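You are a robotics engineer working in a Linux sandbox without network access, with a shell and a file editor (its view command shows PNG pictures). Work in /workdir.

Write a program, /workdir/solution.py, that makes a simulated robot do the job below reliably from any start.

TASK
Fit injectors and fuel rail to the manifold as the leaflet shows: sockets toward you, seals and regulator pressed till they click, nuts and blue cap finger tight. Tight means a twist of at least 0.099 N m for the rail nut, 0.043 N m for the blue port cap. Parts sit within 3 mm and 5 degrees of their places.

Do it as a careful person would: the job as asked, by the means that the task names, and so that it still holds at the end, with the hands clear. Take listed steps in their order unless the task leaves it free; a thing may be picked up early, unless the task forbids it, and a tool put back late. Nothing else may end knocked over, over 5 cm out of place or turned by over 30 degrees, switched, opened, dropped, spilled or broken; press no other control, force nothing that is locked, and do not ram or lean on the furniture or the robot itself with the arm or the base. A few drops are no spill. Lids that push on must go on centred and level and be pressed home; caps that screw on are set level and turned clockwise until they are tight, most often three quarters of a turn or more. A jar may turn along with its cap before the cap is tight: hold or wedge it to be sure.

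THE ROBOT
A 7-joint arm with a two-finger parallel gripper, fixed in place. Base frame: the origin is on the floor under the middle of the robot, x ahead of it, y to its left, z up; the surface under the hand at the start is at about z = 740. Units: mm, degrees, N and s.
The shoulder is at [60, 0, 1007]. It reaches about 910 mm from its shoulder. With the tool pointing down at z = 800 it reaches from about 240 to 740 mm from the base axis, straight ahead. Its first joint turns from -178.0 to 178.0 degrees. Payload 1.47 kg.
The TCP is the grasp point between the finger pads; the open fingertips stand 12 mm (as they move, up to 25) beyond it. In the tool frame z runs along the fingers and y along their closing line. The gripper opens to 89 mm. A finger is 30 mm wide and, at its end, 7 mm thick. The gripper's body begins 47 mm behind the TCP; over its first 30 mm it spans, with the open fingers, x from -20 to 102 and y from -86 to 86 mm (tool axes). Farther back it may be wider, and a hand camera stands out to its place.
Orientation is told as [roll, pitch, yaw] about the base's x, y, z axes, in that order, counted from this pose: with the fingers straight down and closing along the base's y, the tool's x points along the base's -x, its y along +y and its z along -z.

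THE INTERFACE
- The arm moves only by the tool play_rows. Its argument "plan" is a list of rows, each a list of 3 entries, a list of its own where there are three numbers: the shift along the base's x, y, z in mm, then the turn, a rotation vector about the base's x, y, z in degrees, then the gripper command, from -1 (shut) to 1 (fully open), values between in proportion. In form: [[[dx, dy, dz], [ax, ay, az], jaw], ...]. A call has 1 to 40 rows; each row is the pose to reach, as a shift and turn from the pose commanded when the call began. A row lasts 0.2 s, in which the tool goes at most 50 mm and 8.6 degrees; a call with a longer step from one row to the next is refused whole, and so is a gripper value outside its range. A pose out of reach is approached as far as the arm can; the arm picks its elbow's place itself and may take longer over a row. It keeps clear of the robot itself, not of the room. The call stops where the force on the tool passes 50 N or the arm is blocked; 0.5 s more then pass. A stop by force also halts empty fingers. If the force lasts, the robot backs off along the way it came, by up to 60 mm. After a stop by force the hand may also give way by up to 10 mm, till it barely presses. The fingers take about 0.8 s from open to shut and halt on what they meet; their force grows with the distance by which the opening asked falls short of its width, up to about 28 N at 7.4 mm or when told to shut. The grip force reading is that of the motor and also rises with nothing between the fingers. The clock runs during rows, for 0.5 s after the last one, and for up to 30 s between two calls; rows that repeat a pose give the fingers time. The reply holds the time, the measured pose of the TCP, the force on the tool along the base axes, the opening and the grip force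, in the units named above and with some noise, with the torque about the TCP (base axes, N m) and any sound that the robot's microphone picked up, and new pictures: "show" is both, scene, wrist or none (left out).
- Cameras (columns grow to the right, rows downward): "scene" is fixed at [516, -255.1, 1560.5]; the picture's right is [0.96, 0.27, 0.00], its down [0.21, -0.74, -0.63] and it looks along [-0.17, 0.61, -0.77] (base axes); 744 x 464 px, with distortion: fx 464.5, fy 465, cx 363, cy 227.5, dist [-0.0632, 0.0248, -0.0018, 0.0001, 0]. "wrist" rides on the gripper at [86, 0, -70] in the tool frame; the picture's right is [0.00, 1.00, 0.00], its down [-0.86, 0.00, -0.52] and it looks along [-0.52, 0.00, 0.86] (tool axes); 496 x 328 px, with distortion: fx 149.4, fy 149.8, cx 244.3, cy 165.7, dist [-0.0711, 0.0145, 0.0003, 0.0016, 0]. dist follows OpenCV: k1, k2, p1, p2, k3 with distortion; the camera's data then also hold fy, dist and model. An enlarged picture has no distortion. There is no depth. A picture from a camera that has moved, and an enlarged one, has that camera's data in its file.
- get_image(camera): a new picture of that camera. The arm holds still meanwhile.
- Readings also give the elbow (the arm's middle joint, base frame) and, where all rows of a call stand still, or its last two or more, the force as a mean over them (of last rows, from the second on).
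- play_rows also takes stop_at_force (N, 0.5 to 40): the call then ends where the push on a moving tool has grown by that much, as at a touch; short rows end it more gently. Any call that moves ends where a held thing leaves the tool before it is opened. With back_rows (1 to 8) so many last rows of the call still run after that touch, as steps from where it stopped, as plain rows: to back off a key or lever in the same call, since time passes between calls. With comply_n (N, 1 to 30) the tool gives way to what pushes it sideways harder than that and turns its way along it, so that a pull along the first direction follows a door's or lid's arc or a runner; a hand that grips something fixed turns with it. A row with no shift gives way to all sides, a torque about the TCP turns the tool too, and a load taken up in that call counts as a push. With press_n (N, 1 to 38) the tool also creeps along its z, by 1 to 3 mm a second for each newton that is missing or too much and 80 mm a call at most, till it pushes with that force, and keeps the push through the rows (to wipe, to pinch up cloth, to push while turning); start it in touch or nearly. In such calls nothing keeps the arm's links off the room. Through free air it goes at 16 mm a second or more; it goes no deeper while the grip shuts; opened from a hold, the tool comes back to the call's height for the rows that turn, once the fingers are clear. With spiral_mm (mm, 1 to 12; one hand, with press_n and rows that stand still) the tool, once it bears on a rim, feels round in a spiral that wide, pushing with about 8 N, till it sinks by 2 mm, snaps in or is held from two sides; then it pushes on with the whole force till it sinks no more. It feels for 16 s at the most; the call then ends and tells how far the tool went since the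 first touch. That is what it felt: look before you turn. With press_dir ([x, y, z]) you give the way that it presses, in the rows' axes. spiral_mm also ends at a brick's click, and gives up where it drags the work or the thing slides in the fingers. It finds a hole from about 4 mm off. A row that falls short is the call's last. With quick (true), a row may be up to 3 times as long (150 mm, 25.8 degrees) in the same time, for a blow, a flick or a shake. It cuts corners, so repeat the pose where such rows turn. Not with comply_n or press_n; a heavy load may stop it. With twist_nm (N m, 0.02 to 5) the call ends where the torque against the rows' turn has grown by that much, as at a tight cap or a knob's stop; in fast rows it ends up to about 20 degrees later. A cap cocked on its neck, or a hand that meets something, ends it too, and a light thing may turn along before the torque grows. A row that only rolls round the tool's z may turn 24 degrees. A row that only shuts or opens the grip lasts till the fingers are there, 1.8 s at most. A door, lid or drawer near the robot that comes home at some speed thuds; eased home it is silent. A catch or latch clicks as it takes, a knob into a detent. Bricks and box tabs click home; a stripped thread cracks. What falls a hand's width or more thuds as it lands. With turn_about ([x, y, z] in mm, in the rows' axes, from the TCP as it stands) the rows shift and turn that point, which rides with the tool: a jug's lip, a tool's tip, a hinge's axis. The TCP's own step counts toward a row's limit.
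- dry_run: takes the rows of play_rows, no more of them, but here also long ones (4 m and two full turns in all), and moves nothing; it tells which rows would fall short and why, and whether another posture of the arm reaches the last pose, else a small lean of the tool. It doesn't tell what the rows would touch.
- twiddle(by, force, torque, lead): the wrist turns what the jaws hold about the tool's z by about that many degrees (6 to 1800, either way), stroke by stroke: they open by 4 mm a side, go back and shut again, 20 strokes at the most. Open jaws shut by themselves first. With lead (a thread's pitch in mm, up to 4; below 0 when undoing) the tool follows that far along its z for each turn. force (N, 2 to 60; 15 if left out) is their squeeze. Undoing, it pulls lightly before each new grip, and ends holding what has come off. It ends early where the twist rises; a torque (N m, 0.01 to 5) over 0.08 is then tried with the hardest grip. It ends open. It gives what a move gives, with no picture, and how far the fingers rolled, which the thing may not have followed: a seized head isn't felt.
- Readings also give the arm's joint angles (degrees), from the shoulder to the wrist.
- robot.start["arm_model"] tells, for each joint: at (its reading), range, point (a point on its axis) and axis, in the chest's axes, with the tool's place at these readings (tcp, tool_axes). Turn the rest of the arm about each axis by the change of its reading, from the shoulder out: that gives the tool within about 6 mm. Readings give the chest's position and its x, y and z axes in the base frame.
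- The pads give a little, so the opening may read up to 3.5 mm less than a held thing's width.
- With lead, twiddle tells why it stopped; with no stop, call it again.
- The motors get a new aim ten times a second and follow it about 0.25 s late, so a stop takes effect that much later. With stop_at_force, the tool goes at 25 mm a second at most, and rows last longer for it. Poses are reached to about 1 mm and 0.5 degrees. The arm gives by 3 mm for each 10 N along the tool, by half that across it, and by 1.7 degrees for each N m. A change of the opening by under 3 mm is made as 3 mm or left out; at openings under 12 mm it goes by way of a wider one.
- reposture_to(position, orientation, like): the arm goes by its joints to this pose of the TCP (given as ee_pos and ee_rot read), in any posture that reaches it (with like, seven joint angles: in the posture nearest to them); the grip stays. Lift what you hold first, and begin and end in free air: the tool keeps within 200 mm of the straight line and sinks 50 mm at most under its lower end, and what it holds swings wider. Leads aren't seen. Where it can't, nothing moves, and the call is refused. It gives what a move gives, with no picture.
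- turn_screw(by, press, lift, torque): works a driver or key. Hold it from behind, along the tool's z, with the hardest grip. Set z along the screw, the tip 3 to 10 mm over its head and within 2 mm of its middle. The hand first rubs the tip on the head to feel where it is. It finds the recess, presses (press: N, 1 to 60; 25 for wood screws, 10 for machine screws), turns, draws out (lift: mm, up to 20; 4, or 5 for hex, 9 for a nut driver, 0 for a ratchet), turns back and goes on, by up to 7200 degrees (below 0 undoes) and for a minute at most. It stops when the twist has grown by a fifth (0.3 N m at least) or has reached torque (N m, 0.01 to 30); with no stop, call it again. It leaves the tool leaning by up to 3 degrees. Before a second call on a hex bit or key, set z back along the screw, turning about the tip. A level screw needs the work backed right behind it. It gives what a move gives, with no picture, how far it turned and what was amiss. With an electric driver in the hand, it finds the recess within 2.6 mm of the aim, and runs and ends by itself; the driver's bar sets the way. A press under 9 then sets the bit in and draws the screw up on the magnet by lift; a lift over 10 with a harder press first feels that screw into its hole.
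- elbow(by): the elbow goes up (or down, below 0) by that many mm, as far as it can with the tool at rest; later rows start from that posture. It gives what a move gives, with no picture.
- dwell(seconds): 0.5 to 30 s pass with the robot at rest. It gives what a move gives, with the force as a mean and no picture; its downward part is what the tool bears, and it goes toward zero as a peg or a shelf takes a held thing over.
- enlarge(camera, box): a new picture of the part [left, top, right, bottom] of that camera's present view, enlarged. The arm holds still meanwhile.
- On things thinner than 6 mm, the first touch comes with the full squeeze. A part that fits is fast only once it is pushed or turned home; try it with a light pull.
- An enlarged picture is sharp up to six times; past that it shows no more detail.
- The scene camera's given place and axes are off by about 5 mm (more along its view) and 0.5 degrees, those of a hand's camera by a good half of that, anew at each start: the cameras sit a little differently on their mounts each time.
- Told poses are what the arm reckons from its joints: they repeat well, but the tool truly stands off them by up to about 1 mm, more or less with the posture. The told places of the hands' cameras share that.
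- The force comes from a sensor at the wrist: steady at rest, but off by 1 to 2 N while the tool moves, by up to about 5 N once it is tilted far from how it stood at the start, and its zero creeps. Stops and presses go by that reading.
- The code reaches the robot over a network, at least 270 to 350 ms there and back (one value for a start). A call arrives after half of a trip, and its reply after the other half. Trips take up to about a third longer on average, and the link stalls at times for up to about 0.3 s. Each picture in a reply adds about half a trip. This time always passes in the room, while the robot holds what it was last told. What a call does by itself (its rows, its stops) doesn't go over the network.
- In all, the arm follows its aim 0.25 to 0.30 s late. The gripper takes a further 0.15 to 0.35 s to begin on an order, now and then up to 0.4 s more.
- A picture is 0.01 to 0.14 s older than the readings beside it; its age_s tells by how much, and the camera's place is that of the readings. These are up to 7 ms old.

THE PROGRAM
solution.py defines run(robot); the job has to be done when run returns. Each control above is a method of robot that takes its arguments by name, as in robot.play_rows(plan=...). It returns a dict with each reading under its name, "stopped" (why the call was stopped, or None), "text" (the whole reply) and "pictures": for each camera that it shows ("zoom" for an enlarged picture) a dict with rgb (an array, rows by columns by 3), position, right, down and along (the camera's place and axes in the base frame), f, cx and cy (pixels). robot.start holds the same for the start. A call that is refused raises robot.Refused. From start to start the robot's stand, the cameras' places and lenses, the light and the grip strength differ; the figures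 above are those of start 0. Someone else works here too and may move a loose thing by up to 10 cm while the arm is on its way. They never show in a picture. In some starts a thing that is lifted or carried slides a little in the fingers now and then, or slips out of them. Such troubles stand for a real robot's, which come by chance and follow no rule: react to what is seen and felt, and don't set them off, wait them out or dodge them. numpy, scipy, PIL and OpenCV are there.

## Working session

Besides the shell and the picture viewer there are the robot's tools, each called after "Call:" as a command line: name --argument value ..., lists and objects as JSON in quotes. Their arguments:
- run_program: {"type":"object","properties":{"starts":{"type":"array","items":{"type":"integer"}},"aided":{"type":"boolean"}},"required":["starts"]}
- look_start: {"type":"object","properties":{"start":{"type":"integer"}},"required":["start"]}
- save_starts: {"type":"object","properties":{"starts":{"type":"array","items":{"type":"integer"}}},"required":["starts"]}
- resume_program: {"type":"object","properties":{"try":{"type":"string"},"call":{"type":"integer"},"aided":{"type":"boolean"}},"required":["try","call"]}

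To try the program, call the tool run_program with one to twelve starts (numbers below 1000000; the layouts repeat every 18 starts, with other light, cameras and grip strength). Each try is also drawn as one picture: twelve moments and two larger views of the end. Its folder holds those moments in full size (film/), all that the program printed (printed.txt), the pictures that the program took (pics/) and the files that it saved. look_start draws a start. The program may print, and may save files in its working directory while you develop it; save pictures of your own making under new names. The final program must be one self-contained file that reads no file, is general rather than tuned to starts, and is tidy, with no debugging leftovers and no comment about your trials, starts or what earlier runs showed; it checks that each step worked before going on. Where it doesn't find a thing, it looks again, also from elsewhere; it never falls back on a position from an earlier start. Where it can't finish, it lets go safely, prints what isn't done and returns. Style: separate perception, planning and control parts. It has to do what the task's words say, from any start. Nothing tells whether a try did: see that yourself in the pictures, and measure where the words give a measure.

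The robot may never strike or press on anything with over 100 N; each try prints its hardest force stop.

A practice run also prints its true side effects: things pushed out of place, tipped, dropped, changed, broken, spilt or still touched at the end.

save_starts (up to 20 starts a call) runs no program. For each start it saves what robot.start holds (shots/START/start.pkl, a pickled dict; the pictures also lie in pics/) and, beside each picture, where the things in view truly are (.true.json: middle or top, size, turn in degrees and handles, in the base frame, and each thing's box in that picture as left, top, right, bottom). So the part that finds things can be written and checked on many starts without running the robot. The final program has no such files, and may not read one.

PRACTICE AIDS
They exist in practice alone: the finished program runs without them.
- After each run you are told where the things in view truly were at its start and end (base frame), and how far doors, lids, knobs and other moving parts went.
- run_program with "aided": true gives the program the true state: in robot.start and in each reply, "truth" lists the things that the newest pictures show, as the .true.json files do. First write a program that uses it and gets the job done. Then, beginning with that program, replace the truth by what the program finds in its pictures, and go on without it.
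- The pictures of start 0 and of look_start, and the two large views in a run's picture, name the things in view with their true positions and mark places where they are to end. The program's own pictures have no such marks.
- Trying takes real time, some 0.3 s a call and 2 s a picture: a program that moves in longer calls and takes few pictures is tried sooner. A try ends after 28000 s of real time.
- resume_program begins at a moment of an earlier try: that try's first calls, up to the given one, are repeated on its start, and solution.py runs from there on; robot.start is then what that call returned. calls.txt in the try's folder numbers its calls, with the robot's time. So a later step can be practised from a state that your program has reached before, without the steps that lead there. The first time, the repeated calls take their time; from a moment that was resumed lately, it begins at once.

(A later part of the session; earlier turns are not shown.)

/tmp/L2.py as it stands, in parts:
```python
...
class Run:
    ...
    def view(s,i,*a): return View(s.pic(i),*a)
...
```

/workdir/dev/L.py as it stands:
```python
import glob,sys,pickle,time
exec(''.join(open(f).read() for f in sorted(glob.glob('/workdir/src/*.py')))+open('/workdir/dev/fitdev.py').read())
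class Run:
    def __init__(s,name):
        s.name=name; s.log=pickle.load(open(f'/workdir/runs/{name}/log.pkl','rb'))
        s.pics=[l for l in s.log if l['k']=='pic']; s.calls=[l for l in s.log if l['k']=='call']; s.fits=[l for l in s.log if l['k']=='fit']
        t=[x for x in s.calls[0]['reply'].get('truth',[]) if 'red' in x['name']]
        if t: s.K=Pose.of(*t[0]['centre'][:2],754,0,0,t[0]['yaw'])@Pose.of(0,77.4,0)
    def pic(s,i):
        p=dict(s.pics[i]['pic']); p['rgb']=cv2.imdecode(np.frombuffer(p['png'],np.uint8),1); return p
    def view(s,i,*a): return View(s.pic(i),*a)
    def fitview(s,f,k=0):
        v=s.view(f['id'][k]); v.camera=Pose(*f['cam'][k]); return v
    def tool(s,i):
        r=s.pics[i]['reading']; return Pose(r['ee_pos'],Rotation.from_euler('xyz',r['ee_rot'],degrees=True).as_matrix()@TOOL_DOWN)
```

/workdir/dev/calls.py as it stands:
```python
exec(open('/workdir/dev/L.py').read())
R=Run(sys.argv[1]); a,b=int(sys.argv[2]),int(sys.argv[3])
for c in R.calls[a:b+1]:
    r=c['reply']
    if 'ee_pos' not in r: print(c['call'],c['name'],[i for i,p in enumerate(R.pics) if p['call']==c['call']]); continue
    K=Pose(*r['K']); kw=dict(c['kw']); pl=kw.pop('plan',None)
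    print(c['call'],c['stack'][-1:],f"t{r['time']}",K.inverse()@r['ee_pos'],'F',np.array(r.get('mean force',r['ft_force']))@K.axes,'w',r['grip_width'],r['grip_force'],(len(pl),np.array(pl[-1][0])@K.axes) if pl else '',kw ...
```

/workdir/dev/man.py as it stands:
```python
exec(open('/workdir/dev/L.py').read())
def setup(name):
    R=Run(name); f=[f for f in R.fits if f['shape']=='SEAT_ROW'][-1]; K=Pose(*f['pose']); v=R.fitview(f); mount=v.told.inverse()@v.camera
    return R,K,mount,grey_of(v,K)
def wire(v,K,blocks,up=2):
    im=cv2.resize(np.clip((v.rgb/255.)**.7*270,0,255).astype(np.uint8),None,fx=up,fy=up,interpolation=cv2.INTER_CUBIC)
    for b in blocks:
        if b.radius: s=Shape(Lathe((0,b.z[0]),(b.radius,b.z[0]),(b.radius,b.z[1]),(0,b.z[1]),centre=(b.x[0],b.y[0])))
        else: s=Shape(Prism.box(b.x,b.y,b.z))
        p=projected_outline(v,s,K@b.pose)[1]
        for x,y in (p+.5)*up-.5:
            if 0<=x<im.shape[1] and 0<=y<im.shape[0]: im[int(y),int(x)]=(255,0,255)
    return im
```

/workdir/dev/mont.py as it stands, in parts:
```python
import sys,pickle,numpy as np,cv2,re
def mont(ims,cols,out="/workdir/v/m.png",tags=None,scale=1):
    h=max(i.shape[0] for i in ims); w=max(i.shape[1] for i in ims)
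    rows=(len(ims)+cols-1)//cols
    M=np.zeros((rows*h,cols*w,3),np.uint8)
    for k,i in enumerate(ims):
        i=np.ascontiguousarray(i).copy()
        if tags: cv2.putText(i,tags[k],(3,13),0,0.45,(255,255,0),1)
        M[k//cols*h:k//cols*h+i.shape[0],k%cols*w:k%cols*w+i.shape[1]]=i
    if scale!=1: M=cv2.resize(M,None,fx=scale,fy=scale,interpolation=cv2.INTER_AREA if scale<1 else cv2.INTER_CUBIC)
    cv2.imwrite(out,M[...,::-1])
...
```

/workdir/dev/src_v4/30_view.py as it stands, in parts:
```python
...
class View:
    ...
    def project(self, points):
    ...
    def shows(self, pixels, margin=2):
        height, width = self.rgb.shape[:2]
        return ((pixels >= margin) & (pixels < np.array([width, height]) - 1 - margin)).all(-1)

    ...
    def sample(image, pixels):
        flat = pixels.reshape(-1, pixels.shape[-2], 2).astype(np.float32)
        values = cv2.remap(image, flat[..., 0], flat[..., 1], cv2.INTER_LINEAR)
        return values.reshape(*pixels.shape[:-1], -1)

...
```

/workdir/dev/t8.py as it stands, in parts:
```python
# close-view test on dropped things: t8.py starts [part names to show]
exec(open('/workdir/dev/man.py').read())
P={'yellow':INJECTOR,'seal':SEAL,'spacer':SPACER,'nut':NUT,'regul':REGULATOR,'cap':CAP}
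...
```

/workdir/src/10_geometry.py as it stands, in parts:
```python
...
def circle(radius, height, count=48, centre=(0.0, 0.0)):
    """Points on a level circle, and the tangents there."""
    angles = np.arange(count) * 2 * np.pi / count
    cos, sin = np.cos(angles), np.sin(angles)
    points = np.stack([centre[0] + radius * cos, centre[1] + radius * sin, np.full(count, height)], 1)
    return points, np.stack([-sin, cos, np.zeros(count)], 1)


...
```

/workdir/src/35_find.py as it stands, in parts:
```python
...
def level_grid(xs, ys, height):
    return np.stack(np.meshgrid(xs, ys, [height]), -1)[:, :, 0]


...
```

```bash
cd /workdir && for n in 28 29 31 32 33 34 35; do echo "== $n"; grep "RAISED\|!!.*\(thud\|pop\|crack\|left\|force\|block\)\|survey\|real" runs/024_start$n/trace.txt | cut -c1-170; done
```

```text
== 28
[35 64s]  survey () -> None rai[ 0 -91 23] inj[-264 -51  34] spa[205 50 15] reg[262 76 24] spa[205 100 15] inj[-264  0  34] inj[-264 100  34] sea[-207  50  6] sea[-207  0
[409 1056s]  grasp (nutP[207.2    0.1   -0.75]h-0.1l0.0,G(p0,w13/25),P[207.2    0.1   -0.75]h-0.1l0.0) RAISED Mishap the fingers missed the nut
[409 1056s] pick_up (nut 2) RAISED Mishap the fingers missed the nut
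[416 1069s] survey () -> None reg[262 75 24] blu[258 -15  8] nut[159 -86  6]
[510 1516s] real 2906 s
== 29
[37 66s]  survey () -> None rai[ 0 -91 23] reg[262 75 24] inj[-264 -50  34] inj[-264 100  34] spa[205 50 15] inj[-264  50  34] inj[-264  0  34] spa[205 100 15] sea[-206  
[496 1451s] real 2802 s
== 31
[35 63s]  survey () -> None rai[ 0 -91 23] reg[262 75 24] inj[-264 101  34] inj[-264 -50  34] spa[205 50 15] inj[-264  0  34] spa[205 100 15] inj[-264  50  34] sea[-206  
[509 1442s] real 2840 s
== 32
[37 68s]  survey () -> None rai[ 0 -91 23] inj[-264 -50  34] inj[-264 100  34] reg[262 75 24] spa[205 50 15] inj[-264  0  34] spa[205 100 15] sea[-207  0  6] sea[-206 -50
[493 1440s] real 2803 s
== 33
[37 67s]  survey () -> None rai[ 0 -91 23] inj[-264 -50  34] spa[205 50 15] reg[262 75 24] inj[-264 101  34] spa[205 100 15] inj[-264  0  34] sea[-207  50  6] inj[-264  5
[382 862s]  grasp (nutP[207.15 -50.36  -0.89]h-0.0l0.0,G(p0,w13/25),P[207.15 -50.36  -0.89]h-0.0l0.0) RAISED Mishap the fingers missed the nut
[382 862s] pick_up (nut 1) RAISED Mishap the fingers missed the nut
[389 878s] survey () -> None reg[262 75 24] nut[207  0  6] nut[139 -73  6] blu[258 -15  8]
[533 1591s] real 2973 s
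== 34
[35 63s]  survey () -> None rai[ 0 -91 23] inj[-264 -50  34] inj[-264 100  34] reg[262 75 24] spa[205 50 15] spa[205 100 15] inj[-264  0  34] sea[-207  50  6] sea[-206 -5
[398 854s]   !! play_rows [] stopped in row 5: the held thing left the tool; the commanded pose is now the measured one
[399 856s]  grasp (nutP[207.39 -49.71   0.23]h120.0l0.0,G(p0,w13/25),P[207.39 -49.71   0.23]h120.0l0.0) RAISED Mishap the nut does not come up with the hand
[399 856s] pick_up (nut 1) RAISED Mishap the nut does not come up with the hand
[406 870s] survey () -> None reg[262 76 24] nut[207  1  6] blu[258 -14  8] nut[207 -50  6]
[529 1521s] real 2995 s
== 35
[35 61s]  survey () -> None rai[ 0 -91 23] reg[262 75 24] inj[-264 -50  34] inj[-264 101  34] spa[205 50 15] inj[-264  0  34] spa[205 100 15] inj[-264  50  34] sea[-207  
[504 1410s] real 2803 s
```

View /workdir/runs/024_start30/film.png

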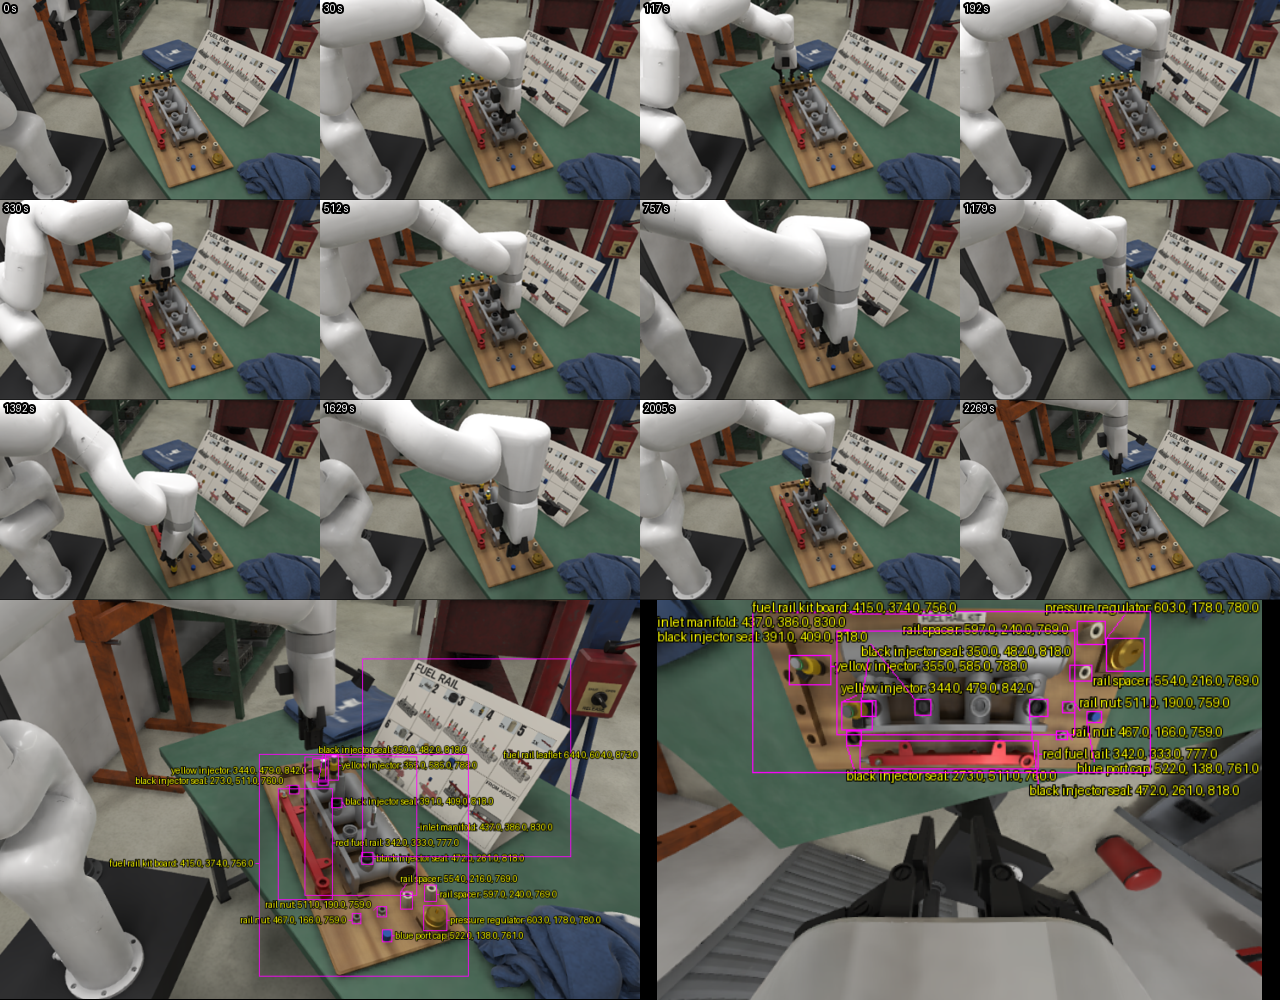

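```bash
cd /workdir && python dev/calls.py 024_start30 47 52; sed -n 91,400p runs/024_start30/trace.txt | grep -v "patch_views\|empty_hand () -> None\|track_down.*-> None" | cut -c1-210 | head -90
```

```text
47 enlarge [23]
48 ['grasp'] t117.2 [-205.9   -49.08  105.36] F [ 0.3  -0.14 -0.11] w 34.0 0.0 (8, array([-0.5 , -0.6 ,  0.16]))   
49 ['grasp'] t121.3 [-205.92  -49.53   32.46] F [ 0.17 -0.32 -0.1 ] w 34.0 0.0 (16, array([ -0.02,  -0.08, -73.19])) {'stop_at_force': 5.0}  
50 ['grasp'] t122.7 [-205.91  -49.3    32.96] F [ 0.17 -0.11  0.27] w 14.8 15.9 (1, array([0., 0., 0.]))   
51 ['grasp'] t124.0 [-205.82  -49.35   32.66] F [ 0.11 -0.06 -0.13] w 33.6 0.1 (1, array([0., 0., 0.]))   
52 ['empty_hand'] t126.0 [-206.27  -49.33  105.56] F [ 0.17 -0.32 -0.5 ] w 34.0 0.0 (6, array([ 0. ,  0. , 73.2]))   
[295 878s]    !! play_rows ['heard: pop'] 
[295 878s]   grasp (seaP[42.03  0.44 58.66]h-173.2l0.0,G(p0,w22/34),P[255. -88.   1.]h-150.0l0.0) -> None seaP[ 0.17  0.01 30.7 ]h-120.2l179.9 w21.6 f15.8 J[ 76  15 -35 119  12  49  28]
[297 882s]     still_holds () -> True seaP[ 0.17  0.31 31.2 ]h-120.2l179.9 w21.6 f15.3 J[ 66   5 -50 140   7  36 -18]
[302 892s]    lower (P[255. -88.   1.]h-150.0l0.0,16.00) -> -0.54 
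[304 895s]   put_down () -> None 
[304 895s]  rescue (seaP[42.03  0.44 58.66]h-173.2l0.0) -> None 
[309 903s]   examine (seaP[254.92 -87.93   0.46]h-150.3l0.1,ndarray) -> seaP[255.34 -88.29  -0.02]h-150.3l0.0 
[314 915s]  grasp (seaP[255.34 -88.29  -0.02]h-150.3l0.0,G(p0,w22/34),P[255.34 -88.29  -0.02]h-150.3l0.0) -> None seaP[ 0.24  0.   30.03]h-135.2l179.9 w18.4 f3.8 J[ 63   8 -48 141  10  34  -6]
[314 915s] pick_up (seal 4) -> None 
[317 919s]   still_holds () -> True seaP[ 0.24  0.36 30.39]h-135.2l179.9 w21.2 f9.5 J[ 70  14 -40 121  12  49 -20]
[322 927s]  lower (P[126.06   0.46  59.73]h-120.0l0.0,3) -> -0.66 
[322 927s] set_in (seal 4) -> None 
[328 936s]  examine (seaP[126.06   0.46  59.73]h0.0l0.0,ndarray) -> seaP[126.35   0.6   59.41]h0.0l0.0 
[328 936s] inspect (seal 4) -> None 
[335 950s]  !! play_rows ['heard: snap'] 
[337 953s] press_home (seal 4) -> None 
[341 960s] measure_slot (injector 1) -> P[-126.16    0.11   54.13]h0.0l0.0 
[346 969s]   examine (injP[-264.26  -50.86    0.  ]h0.7l0.0,ndarray) -> injP[-264.19  -50.11    2.77]h-0.1l0.0 
[350 979s]  grasp (injP[-264.19  -50.11    2.77]h-0.1l0.0,G(p0,w21/33),P[-264.19  -50.11    2.77]h-0.1l0.0) -> None injP[-0.17  0.   60.54]h90.0l179.9 w20.4 f28.0 J[ 89  35 -20  92  14  55  36]
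[350 979s] pick_up (injector 1) -> None 
[352 982s]   still_holds () -> True injP[-0.25  0.1  60.89]h90.0l179.8 w20.4 f27.9 J[ 81  23 -25 101  11  59  23]
[357 992s]  lower (P[-126.16    0.11   54.13]h0.0l0.0,16.00) -> 0.29 
[357 992s] set_in (injector 1) -> None 
[363 1001s]  examine (injP[-126.16    0.11   54.13]h0.0l0.0,ndarray) -> injP[-126.05   -0.17   54.44]h-0.1l0.2 
[363 1001s] inspect (injector 1) -> None 
[367 1011s] measure_slot (injector 2) -> P[-42.07   0.33  54.48]h0.0l0.0 
[371 1018s]   examine (injP[-264.08   -0.31    0.  ]h-0.3l0.0,ndarray) -> injP[-264.28    0.11    2.73]h0.1l0.0 
[375 1029s]  grasp (injP[-264.28    0.11    2.73]h0.1l0.0,G(p0,w21/33),P[-264.28    0.11    2.73]h0.1l0.0) -> None injP[-0.51 -0.06 61.18]h90.0l179.9 w20.4 f28.3 J[ 82  43 -18  79  14  61  33]
[375 1029s] pick_up (injector 2) -> None 
[377 1034s]   still_holds () -> True injP[-0.47  0.1  61.07]h90.0l179.9 w20.4 f28.0 J[ 74  16 -25 110   8  56  17]
[382 1044s]  lower (P[-42.07   0.33  54.48]h0.0l0.0,16.00) -> 0.52 
[382 1044s] set_in (injector 2) -> None 
[388 1053s]  examine (injP[-42.07   0.33  54.48]h0.0l0.0,ndarray) -> injP[-41.68   0.15  54.85]h-0.1l0.2 
[388 1053s] inspect (injector 2) -> None 
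[392 1063s] measure_slot (injector 3) -> P[41.87  1.28 53.21]h0.0l0.0 
[396 1071s]   examine (injP[-264.29   49.74    0.  ]h0.2l0.0,ndarray) -> injP[-264.27   49.77    2.67]h0.1l0.0 
[400 1082s]  grasp (injP[-264.27   49.77    2.67]h0.1l0.0,G(p0,w21/33),P[-264.27   49.77    2.67]h0.1l0.0) -> None injP[ 0.1   0.   60.79]h89.9l180.0 w20.4 f28.1 J[ 77  52 -17  63  14  67  32]
[400 1082s] pick_up (injector 3) -> None 
[402 1087s]   still_holds () -> True injP[ 0.05  0.12 60.7 ]h89.9l179.9 w20.4 f27.7 J[ 68  11 -27 116   6  54   9]
[407 1098s]  lower (P[41.87  1.28 53.21]h0.0l0.0,16.00) -> -6.04 
[407 1098s] set_in (injector 3) -> None 
[413 1107s]  examine (injP[41.87  1.28 53.21]h0.0l0.0,ndarray) -> injP[41.95  0.65 46.72]h0.4l0.3 
[417 1117s]  examine (injP[41.87  1.28 53.21]h0.0l0.0,ndarray) -> injP[41.92  1.42 47.08]h0.9l0.7 
[421 1129s]  examine (injP[41.87  1.28 53.21]h0.0l0.0,ndarray) -> injP[41.82  0.52 46.42]h0.5l0.3 
[421 1129s] inspect (injector 3) RAISED Mishap injector 3 does not sit in its place
[428 1145s] survey () -> None inj[42 1 87] rai[ 0 -91 23] inj[-264 100  34] spa[205 50 15] reg[262 76 24] spa[205 100 15] nut[207  0  6] blu[258 -15  8] nut[206 -50  6]
[432 1182s]  examine (injP[41.87  1.28 53.21]h0.0l0.0,ndarray) -> injP[41.91  3.09 48.05]h-169.5l1.8 
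[437 1198s]  grasp (injP[41.91  3.09 48.05]h-169.5l1.8,G(p0,w14/26),P[-209.53  -55.05    1.09]h-0.0l0.8) -> None injP[ 2.26 -0.44 81.36]h-120.0l178.1 w13.6 f27.7 J[ 70  11 -30 116   7  55  28]
[440 1207s]    still_holds () -> True injP[-0.02 -0.94 81.73]h-120.0l179.2 w13.6 f28.1 J[  75   23   -6  103    0   53 -109]
[453 1227s]   lower (P[-209.53  -55.05    1.09]h-0.0l0.8,16.00) -> -4.10 
[455 1230s]  put_down () -> None 
[455 1230s] rescue (injP[41.91  3.09 48.05]h-169.5l1.8) -> None 
[459 1240s] measure_slot (injector 3) -> P[42.01  1.42 52.71]h0.0l0.0 
[464 1248s]   examine (injP[-209.9   -55.04   -3.01]h-0.1l0.9,ndarray) -> None 
[468 1264s]   examine (injP[-209.9   -55.04   -3.01]h-0.1l0.9,ndarray) -> None 
[468 1264s]  track_down (injP[-209.9   -55.04   -3.01]h-0.1l0.9,G(p0,w21/33)) RAISED Mishap the injector is not where it was seen
[468 1264s] pick_up (injector 3) RAISED Mishap the injector is not where it was seen
[475 1288s] survey () -> None rai[ 0 -91 23] reg[262 75 24] inj[-264 100  34] spa[205 50 15] spa[205 100 15] nut[207  0  6] blu[258 -15  8] inj[-212 -23  34] nut[206 -50  6]
[479 1324s] measure_slot (injector 3) -> P[41.88  1.08 53.37]h0.0l0.0 
[483 1332s]   examine (injP[-212.48  -22.57    0.  ]h-19.7l0.0,ndarray) -> injP[-222.69  -56.84    5.91]h150.6l66.2 
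[488 1355s]   grasp (injP[-222.69  -56.84    5.91]h150.6l66.2,G(p-10,w20/32),P[255.13 -87.93   1.03]h-59.8l0.2) -> None injP[-20.07  -0.04  34.97]h-89.9l123.8 w20.4 f27.9 J[ 80  36 -19  94  24  58  51]
[490 1362s]     still_holds () -> True injP[-20.04  -0.15  34.59]h-89.9l123.8 w20.4 f27.7 J[  11   42  -16   90   32  103 -164]
[495 1373s]    lower (P[255.13 -87.93   1.03]h-59.8l0.2,16.00) -> -0.96 
[497 1376s]   put_down () -> None 
[497 1376s]  rescue (injP[-222.69  -56.84    5.91]h150.6l66.2) -> None 
[503 1388s]   examine (injP[255.15 -88.22   0.07]h-59.9l0.4,ndarray) -> injP[255.64 -87.14  -0.08]h-59.9l0.0 
[507 1398s]  grasp (injP[255.64 -87.14  -0.08]h-59.9l0.0,G(p0,w21/33),P[255.64 -87.14  -0.08]h-59.9l0.0) -> None injP[ 0.03  0.   60.8 ]h90.2l180.0 w20.4 f28.2 J[-20   1  35 140  -1  39  47]
[507 1398s] pick_up (injector 3) -> None 
[509 1402s]   still_holds () -> True injP[ 0.13 -0.02 60.71]h90.2l179.9 w20.4 f27.6 J[  0  14  45 116 -12  55  22]
[514 1412s]  lower (P[41.88  1.08 53.37]h0.0l0.0,16.00) -> -6.97 
[514 1412s] set_in (injector 3) -> None 
[521 1423s]  examine (injP[41.88  1.08 53.37]h0.0l0.0,ndarray) -> None 
[527 1436s]  examine (injP[41.88  1.08 53.37]h0.0l0.0,ndarray) -> injP[42.32  0.6  46.75]h-10.9l0.2 
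[531 1447s]  examine (injP[41.88  1.08 53.37]h0.0l0.0,ndarray) -> injP[42.29  0.69 46.91]h-0.2l0.6 
[531 1447s] inspect (injector 3) RAISED Mishap injector 3 does not sit in its place
[540 1466s] survey () -> None inj[42 1 87] rai[ 0 -91 23] reg[262 76 24] spa[205 51 15] inj[-264 100  34] spa[205 100 15] nut[207  0  6] blu[258 -14  8] nut[207 -50  6]
[545 1505s]  examine (injP[41.88  1.08 53.37]h0.0l0.0,ndarray) -> injP[42.19  1.13 46.7 ]h0.6l0.1 
[550 1522s]  grasp (injP[42.19  1.13 46.7 ]h0.6l0.1,G(p0,w14/26),P[255.08 -87.96   1.02]h0.0l0.1) -> None injP[-0.18  0.04 81.21]h59.8l179.9 w14.0 f27.6 J[ 28  10  15 116  -3  54  45]
[552 1525s]    still_holds () -> True injP[-0.32  0.23 81.53]h59.8l179.9 w14.0 f27.6 J[ 13  -3   2 138   0  45  17]
[557 1535s]   lower (P[255.08 -87.96   1.02]h0.0l0.1,16.00) -> -0.48 
[559 1538s]   !! play_rows ['heard: thud'] 
[559 1538s]  put_down () -> None 
[559 1538s] rescue (injP[42.19  1.13 46.7 ]h0.6l0.1) -> None 
[563 1544s] measure_slot (injector 3) -> P[42.11  1.32 53.14]h0.0l0.0 
[568 1553s]   examine (injP[256.04 -85.19   0.53]h0.1l0.4,ndarray) -> None 
[572 1567s]   examine (injP[256.04 -85.19   0.53]h0.1l0.4,ndarray) -> None 
[572 1567s]  track_down (injP[256.04 -85.19   0.53]h0.1l0.4,G(p0,w21/33)) RAISED Mishap the injector is not where it was seen
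[572 1567s] pick_up (injector 3) RAISED Mishap the injector is not where it was seen
[594 1643s] survey () -> None rai[ 0 -91 23] inj[-264 100  34] reg[262 75 24] spa[205 50 15] spa[205 100 15] nut[207  0  6] nut[207 -50  6] blu[258 -15  8]
[598 1678s] measure_slot (injector 3) -> P[41.94  1.39 53.92]h0.0l0.0 
```

```bash
cd /workdir
for n in 28 29 30 31 32 33 34 35; do echo -n "$n: "; grep "grasp (sea" runs/024_start$n/trace.txt | grep -o " w[0-9.]* f[0-9.]*" | tr '\n' ';'; echo; done
python dev/calls.py 024_start30 552 560; grep -n "thud" runs/024_start30/trace.txt; sed -n '/598 1678s/,$p' runs/024_start30/trace.txt | grep -v "patch_views\|empty_hand () -> None\|track_down.*-> None" | cut -c1-190 | grep -B6 -A2 thud
```

```text
28:  w18.8 f2.3; w17.6 f4.5; w18.4 f3.8; w17.6 f3.5;
29:  w18.8 f2.0; w19.2 f2.6; w19.2 f2.4; w19.2 f2.9;
30:  w19.2 f3.2; w18.4 f4.1; w18.0 f5.4; w21.6 f15.8; w18.4 f3.8;
31:  w18.8 f3.0; w19.2 f2.7; w19.2 f2.9; w18.8 f2.6;
32:  w18.4 f2.6; w19.2 f2.4; w19.2 f2.4; w19.2 f2.3;
33:  w18.4 f2.5; w19.3 f2.8; w19.3 f2.5; w19.3 f2.6;
34:  w18.5 f2.3; w19.2 f2.3; w19.2 f2.4; w18.9 f2.7;
35:  w18.7 f2.0; w19.1 f2.4; w19.1 f2.6; w18.7 f2.3;
552 enlarge [176]
553 ['lower'] t1528.0 [254.66 -87.64 103.46] F [-0.14 -0.26 -0.3 ] w 14.0 28.0 (4, array([ -0.73,   0.31, -12.3 ]))   
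554 ['lower'] t1531.4 [254.71 -87.55  82.76] F [-0.1 -0.4  0.9] w 14.0 28.3 (24, array([  0.  ,   0.  , -45.08])) {'stop_at_force': 5.0} stopped in row 13: the force on the tool chan 
555 ['lower'] t1532.9 [254.75 -86.44  82.76] F [-0.37 -1.03  5.83] w 14.0 27.6 (3, array([ 0. ,  0. , -3.5])) {'stop_at_force': 14.0}  
556 ['lower'] t1534.4 [255.3  -85.03  82.66] F [-0.02 -1.32 10.63] w 14.0 28.3 (3, array([-0.09, -0.22, -3.04])) {'stop_at_force': 14.0}  
557 ['lower'] t1535.4 [255.39 -84.85  82.66] F [-0.14 -0.04  0.5 ] w 14.0 28.4 (1, array([0.68, 2.75, 6.44]))   
558 ['put_down'] t1537.0 [255.48 -84.9   82.66] F [-0.07 -0.03  0.28] w 25.6 0.1 (1, array([0., 0., 0.]))   
559 ['put_down'] t1538.5 [255.25 -85.11 108.36] F [-0.09  0.05  0.2 ] w 25.6 0.1 (3, array([ 0.  ,  0.  , 25.56]))   ['heard: thud']
560 ['measure_slot'] t1541.6 [ 41.83 -85.92 124.56] F [-0.35 -0.13  0.2 ] w 25.6 0.0 (11, array([-213.38,   -0.97,   16.34]))   
186:[559 1538s]   !! play_rows ['heard: thud'] 
252:[757 2120s]   !! play_rows ['heard: thud'] 
[732 2033s] inspect (injector 3) RAISED Mishap injector 3 does not sit in its place
[739 2050s] survey () -> None inj[42 1 87] rai[ 0 -91 23] reg[262 75 24] spa[205 50 15] spa[205 100 15] inj[-210  59  34] nut[207  0  6] nut[207 -50  6] blu[258 -15  8]
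[743 2087s]  examine (injP[42.01  1.36 52.66]h0.0l0.0,ndarray) -> injP[41.85  1.46 47.11]h-0.3l0.6 
[748 2103s]  grasp (injP[41.85  1.46 47.11]h-0.3l0.6,G(p0,w14/26),P[254.92 -87.64   1.07]h0.0l0.6) -> None injP[ 0.31 -0.36 80.7 ]h60.3l179.2 w14.0 f27.8 J[ 25  10  18 116  -4  55  46]
[750 2107s]    still_holds () -> True injP[ 0.26 -0.43 81.98]h60.3l179.3 w14.0 f28.3 J[ 11  -3   4 138   0  45  16]
[755 2117s]   lower (P[254.92 -87.64   1.07]h0.0l0.6,16.00) -> -1.29 
[757 2120s]   !! play_rows ['heard: thud'] 
[757 2120s]  put_down () -> None 
[757 2120s] rescue (injP[41.85  1.46 47.11]h-0.3l0.6) -> None 
```

```bash
cd /workdir && cat > /tmp/r1.py <<'E'
exec(open('/workdir/dev/man.py').read())
R,K,mount,grey=setup('024_start30')
ids=[i for i,p in enumerate(R.pics) if 'survey' in p['stack'] and 574<p['call']<=594]; print(ids)
xs=np.arange(-800,800,1.25); ys=np.arange(500,-560,-1.25); G=K@level_grid(xs,ys,-14)
im=np.zeros((len(ys),len(xs),3),np.uint8)
for i in ids[::-1]:
    v=R.view(i,mount); px=v.project(G); ok=v.shows(px); im[ok]=v.sample(v.rgb,px)[ok]
im=np.clip((im/255.)**.7*270,0,255).astype(np.uint8)
for x in range(-700,800,100):
    for y in range(-500,500,100):
        c=(int((x+800)/1.25),int((500-y)/1.25)); cv2.circle(im,c,2,(255,0,255),-1)
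        if x%200==0 and y%200==0: cv2.putText(im,f'{x},{y}',c,0,.35,(255,255,0))
cv2.imwrite('/workdir/v/m.png',im[...,::-1])
E
python /tmp/r1.py
```

```text
[183, 184, 185, 186, 187, 188, 189, 190, 191, 192, 193, 194]
```

View /workdir/v/m.png

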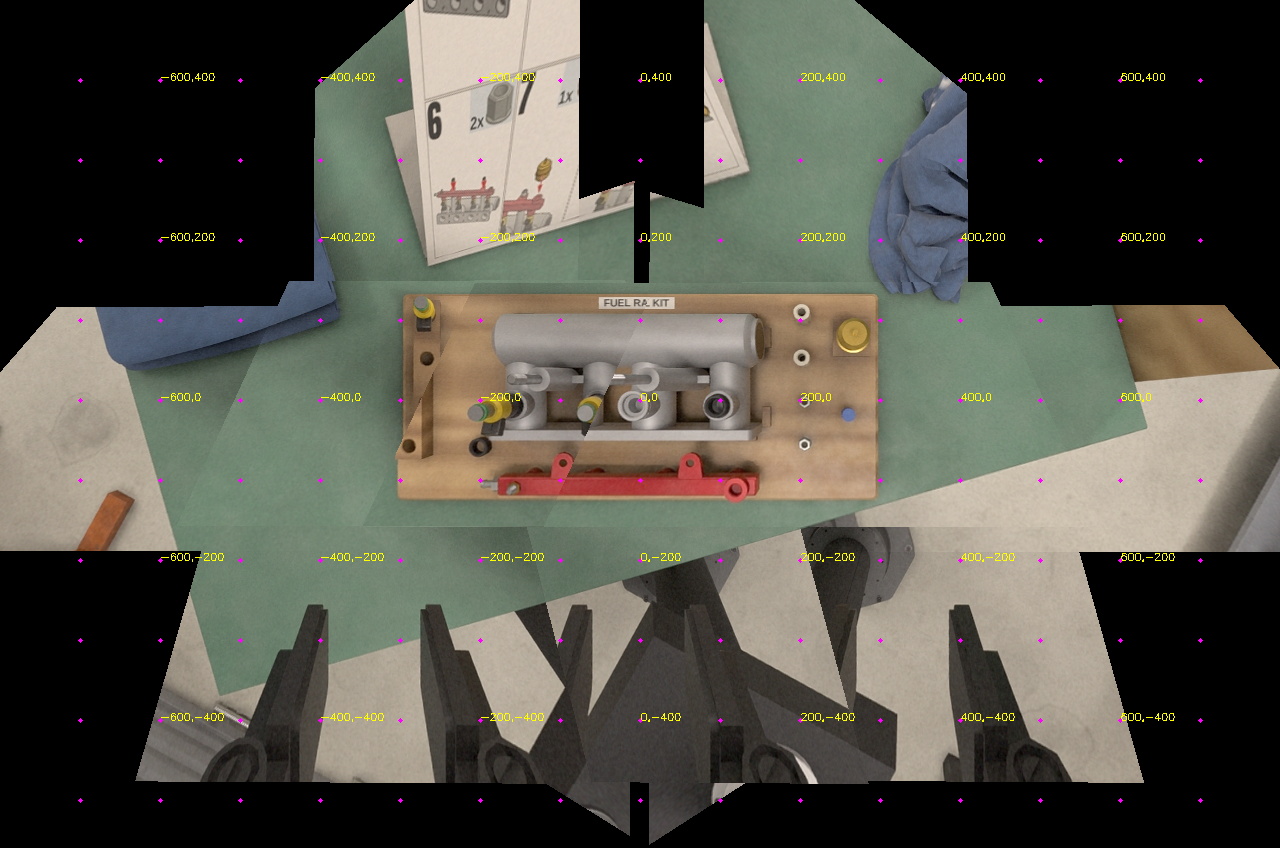

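```bash
cd /workdir && ls dev src 2>/dev/null; ls dev/src* ; wc -l src/*.py; cat dev/build.sh
```

```text
dev:
L.py
build.sh
calls.py
dims.py
drop.py
e1.py
e2.py
e3.py
e4.py
e5.py
e6.py
e7.py
e8.py
e9.py
ed.py
ex.py
fitdev.py
hook.py
inhand.py
lib0.py
m0.npy
m1.npy
m_10.npy
m_2.npy
m_5.npy
m_7.npy
man.py
mont.py
plan_test.py
pr.sh
rest.py
show.py
snaps.py
src_v1
src_v2
src_v3
src_v4
stats.py
t1.py
t10.py
t11.py
t12.py
t13.py
t14.py
t15.py
t2.py
t3.py
t4.py
t5.py
t6.py
t7.py
t8.py
t9.py
tools.py
w1.py
x1.py
x2.py
x3.py
x4.py
x5.py
x6.py
x7.py

src:
10_geometry.py
20_kit.py
30_view.py
35_find.py
40_plan.py
50_arm.py
60_fitter.py
dev/src_v1:
10_geometry.py
20_kit.py
30_view.py
35_find.py
40_plan.py
50_arm.py
60_fitter.py

dev/src_v2:
10_geometry.py
20_kit.py
30_view.py
35_find.py
40_plan.py
50_arm.py
60_fitter.py

dev/src_v3:
10_geometry.py
20_kit.py
30_view.py
35_find.py
40_plan.py
50_arm.py
60_fitter.py

dev/src_v4:
10_geometry.py
20_kit.py
30_view.py
35_find.py
40_plan.py
50_arm.py
60_fitter.py
  281 src/10_geometry.py
  237 src/20_kit.py
  188 src/30_view.py
  227 src/35_find.py
  328 src/40_plan.py
  184 src/50_arm.py
  363 src/60_fitter.py
 1808 total
#!/bin/bash
cd /workdir; if [ "$1" = final ]; then cat src/*.py > solution.py; else cat src/*.py dev/hook.py "$@" > solution.py; fi; python -m py_compile solution.py
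dev/src_v4 = run 024 (normal, unaided, starts 28-35, with hook)
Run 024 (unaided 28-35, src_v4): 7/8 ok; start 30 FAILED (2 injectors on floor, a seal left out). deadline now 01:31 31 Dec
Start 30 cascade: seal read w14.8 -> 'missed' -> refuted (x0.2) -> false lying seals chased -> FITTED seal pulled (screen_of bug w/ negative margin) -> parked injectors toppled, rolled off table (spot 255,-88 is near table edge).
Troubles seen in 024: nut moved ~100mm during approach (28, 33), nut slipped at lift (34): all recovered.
```

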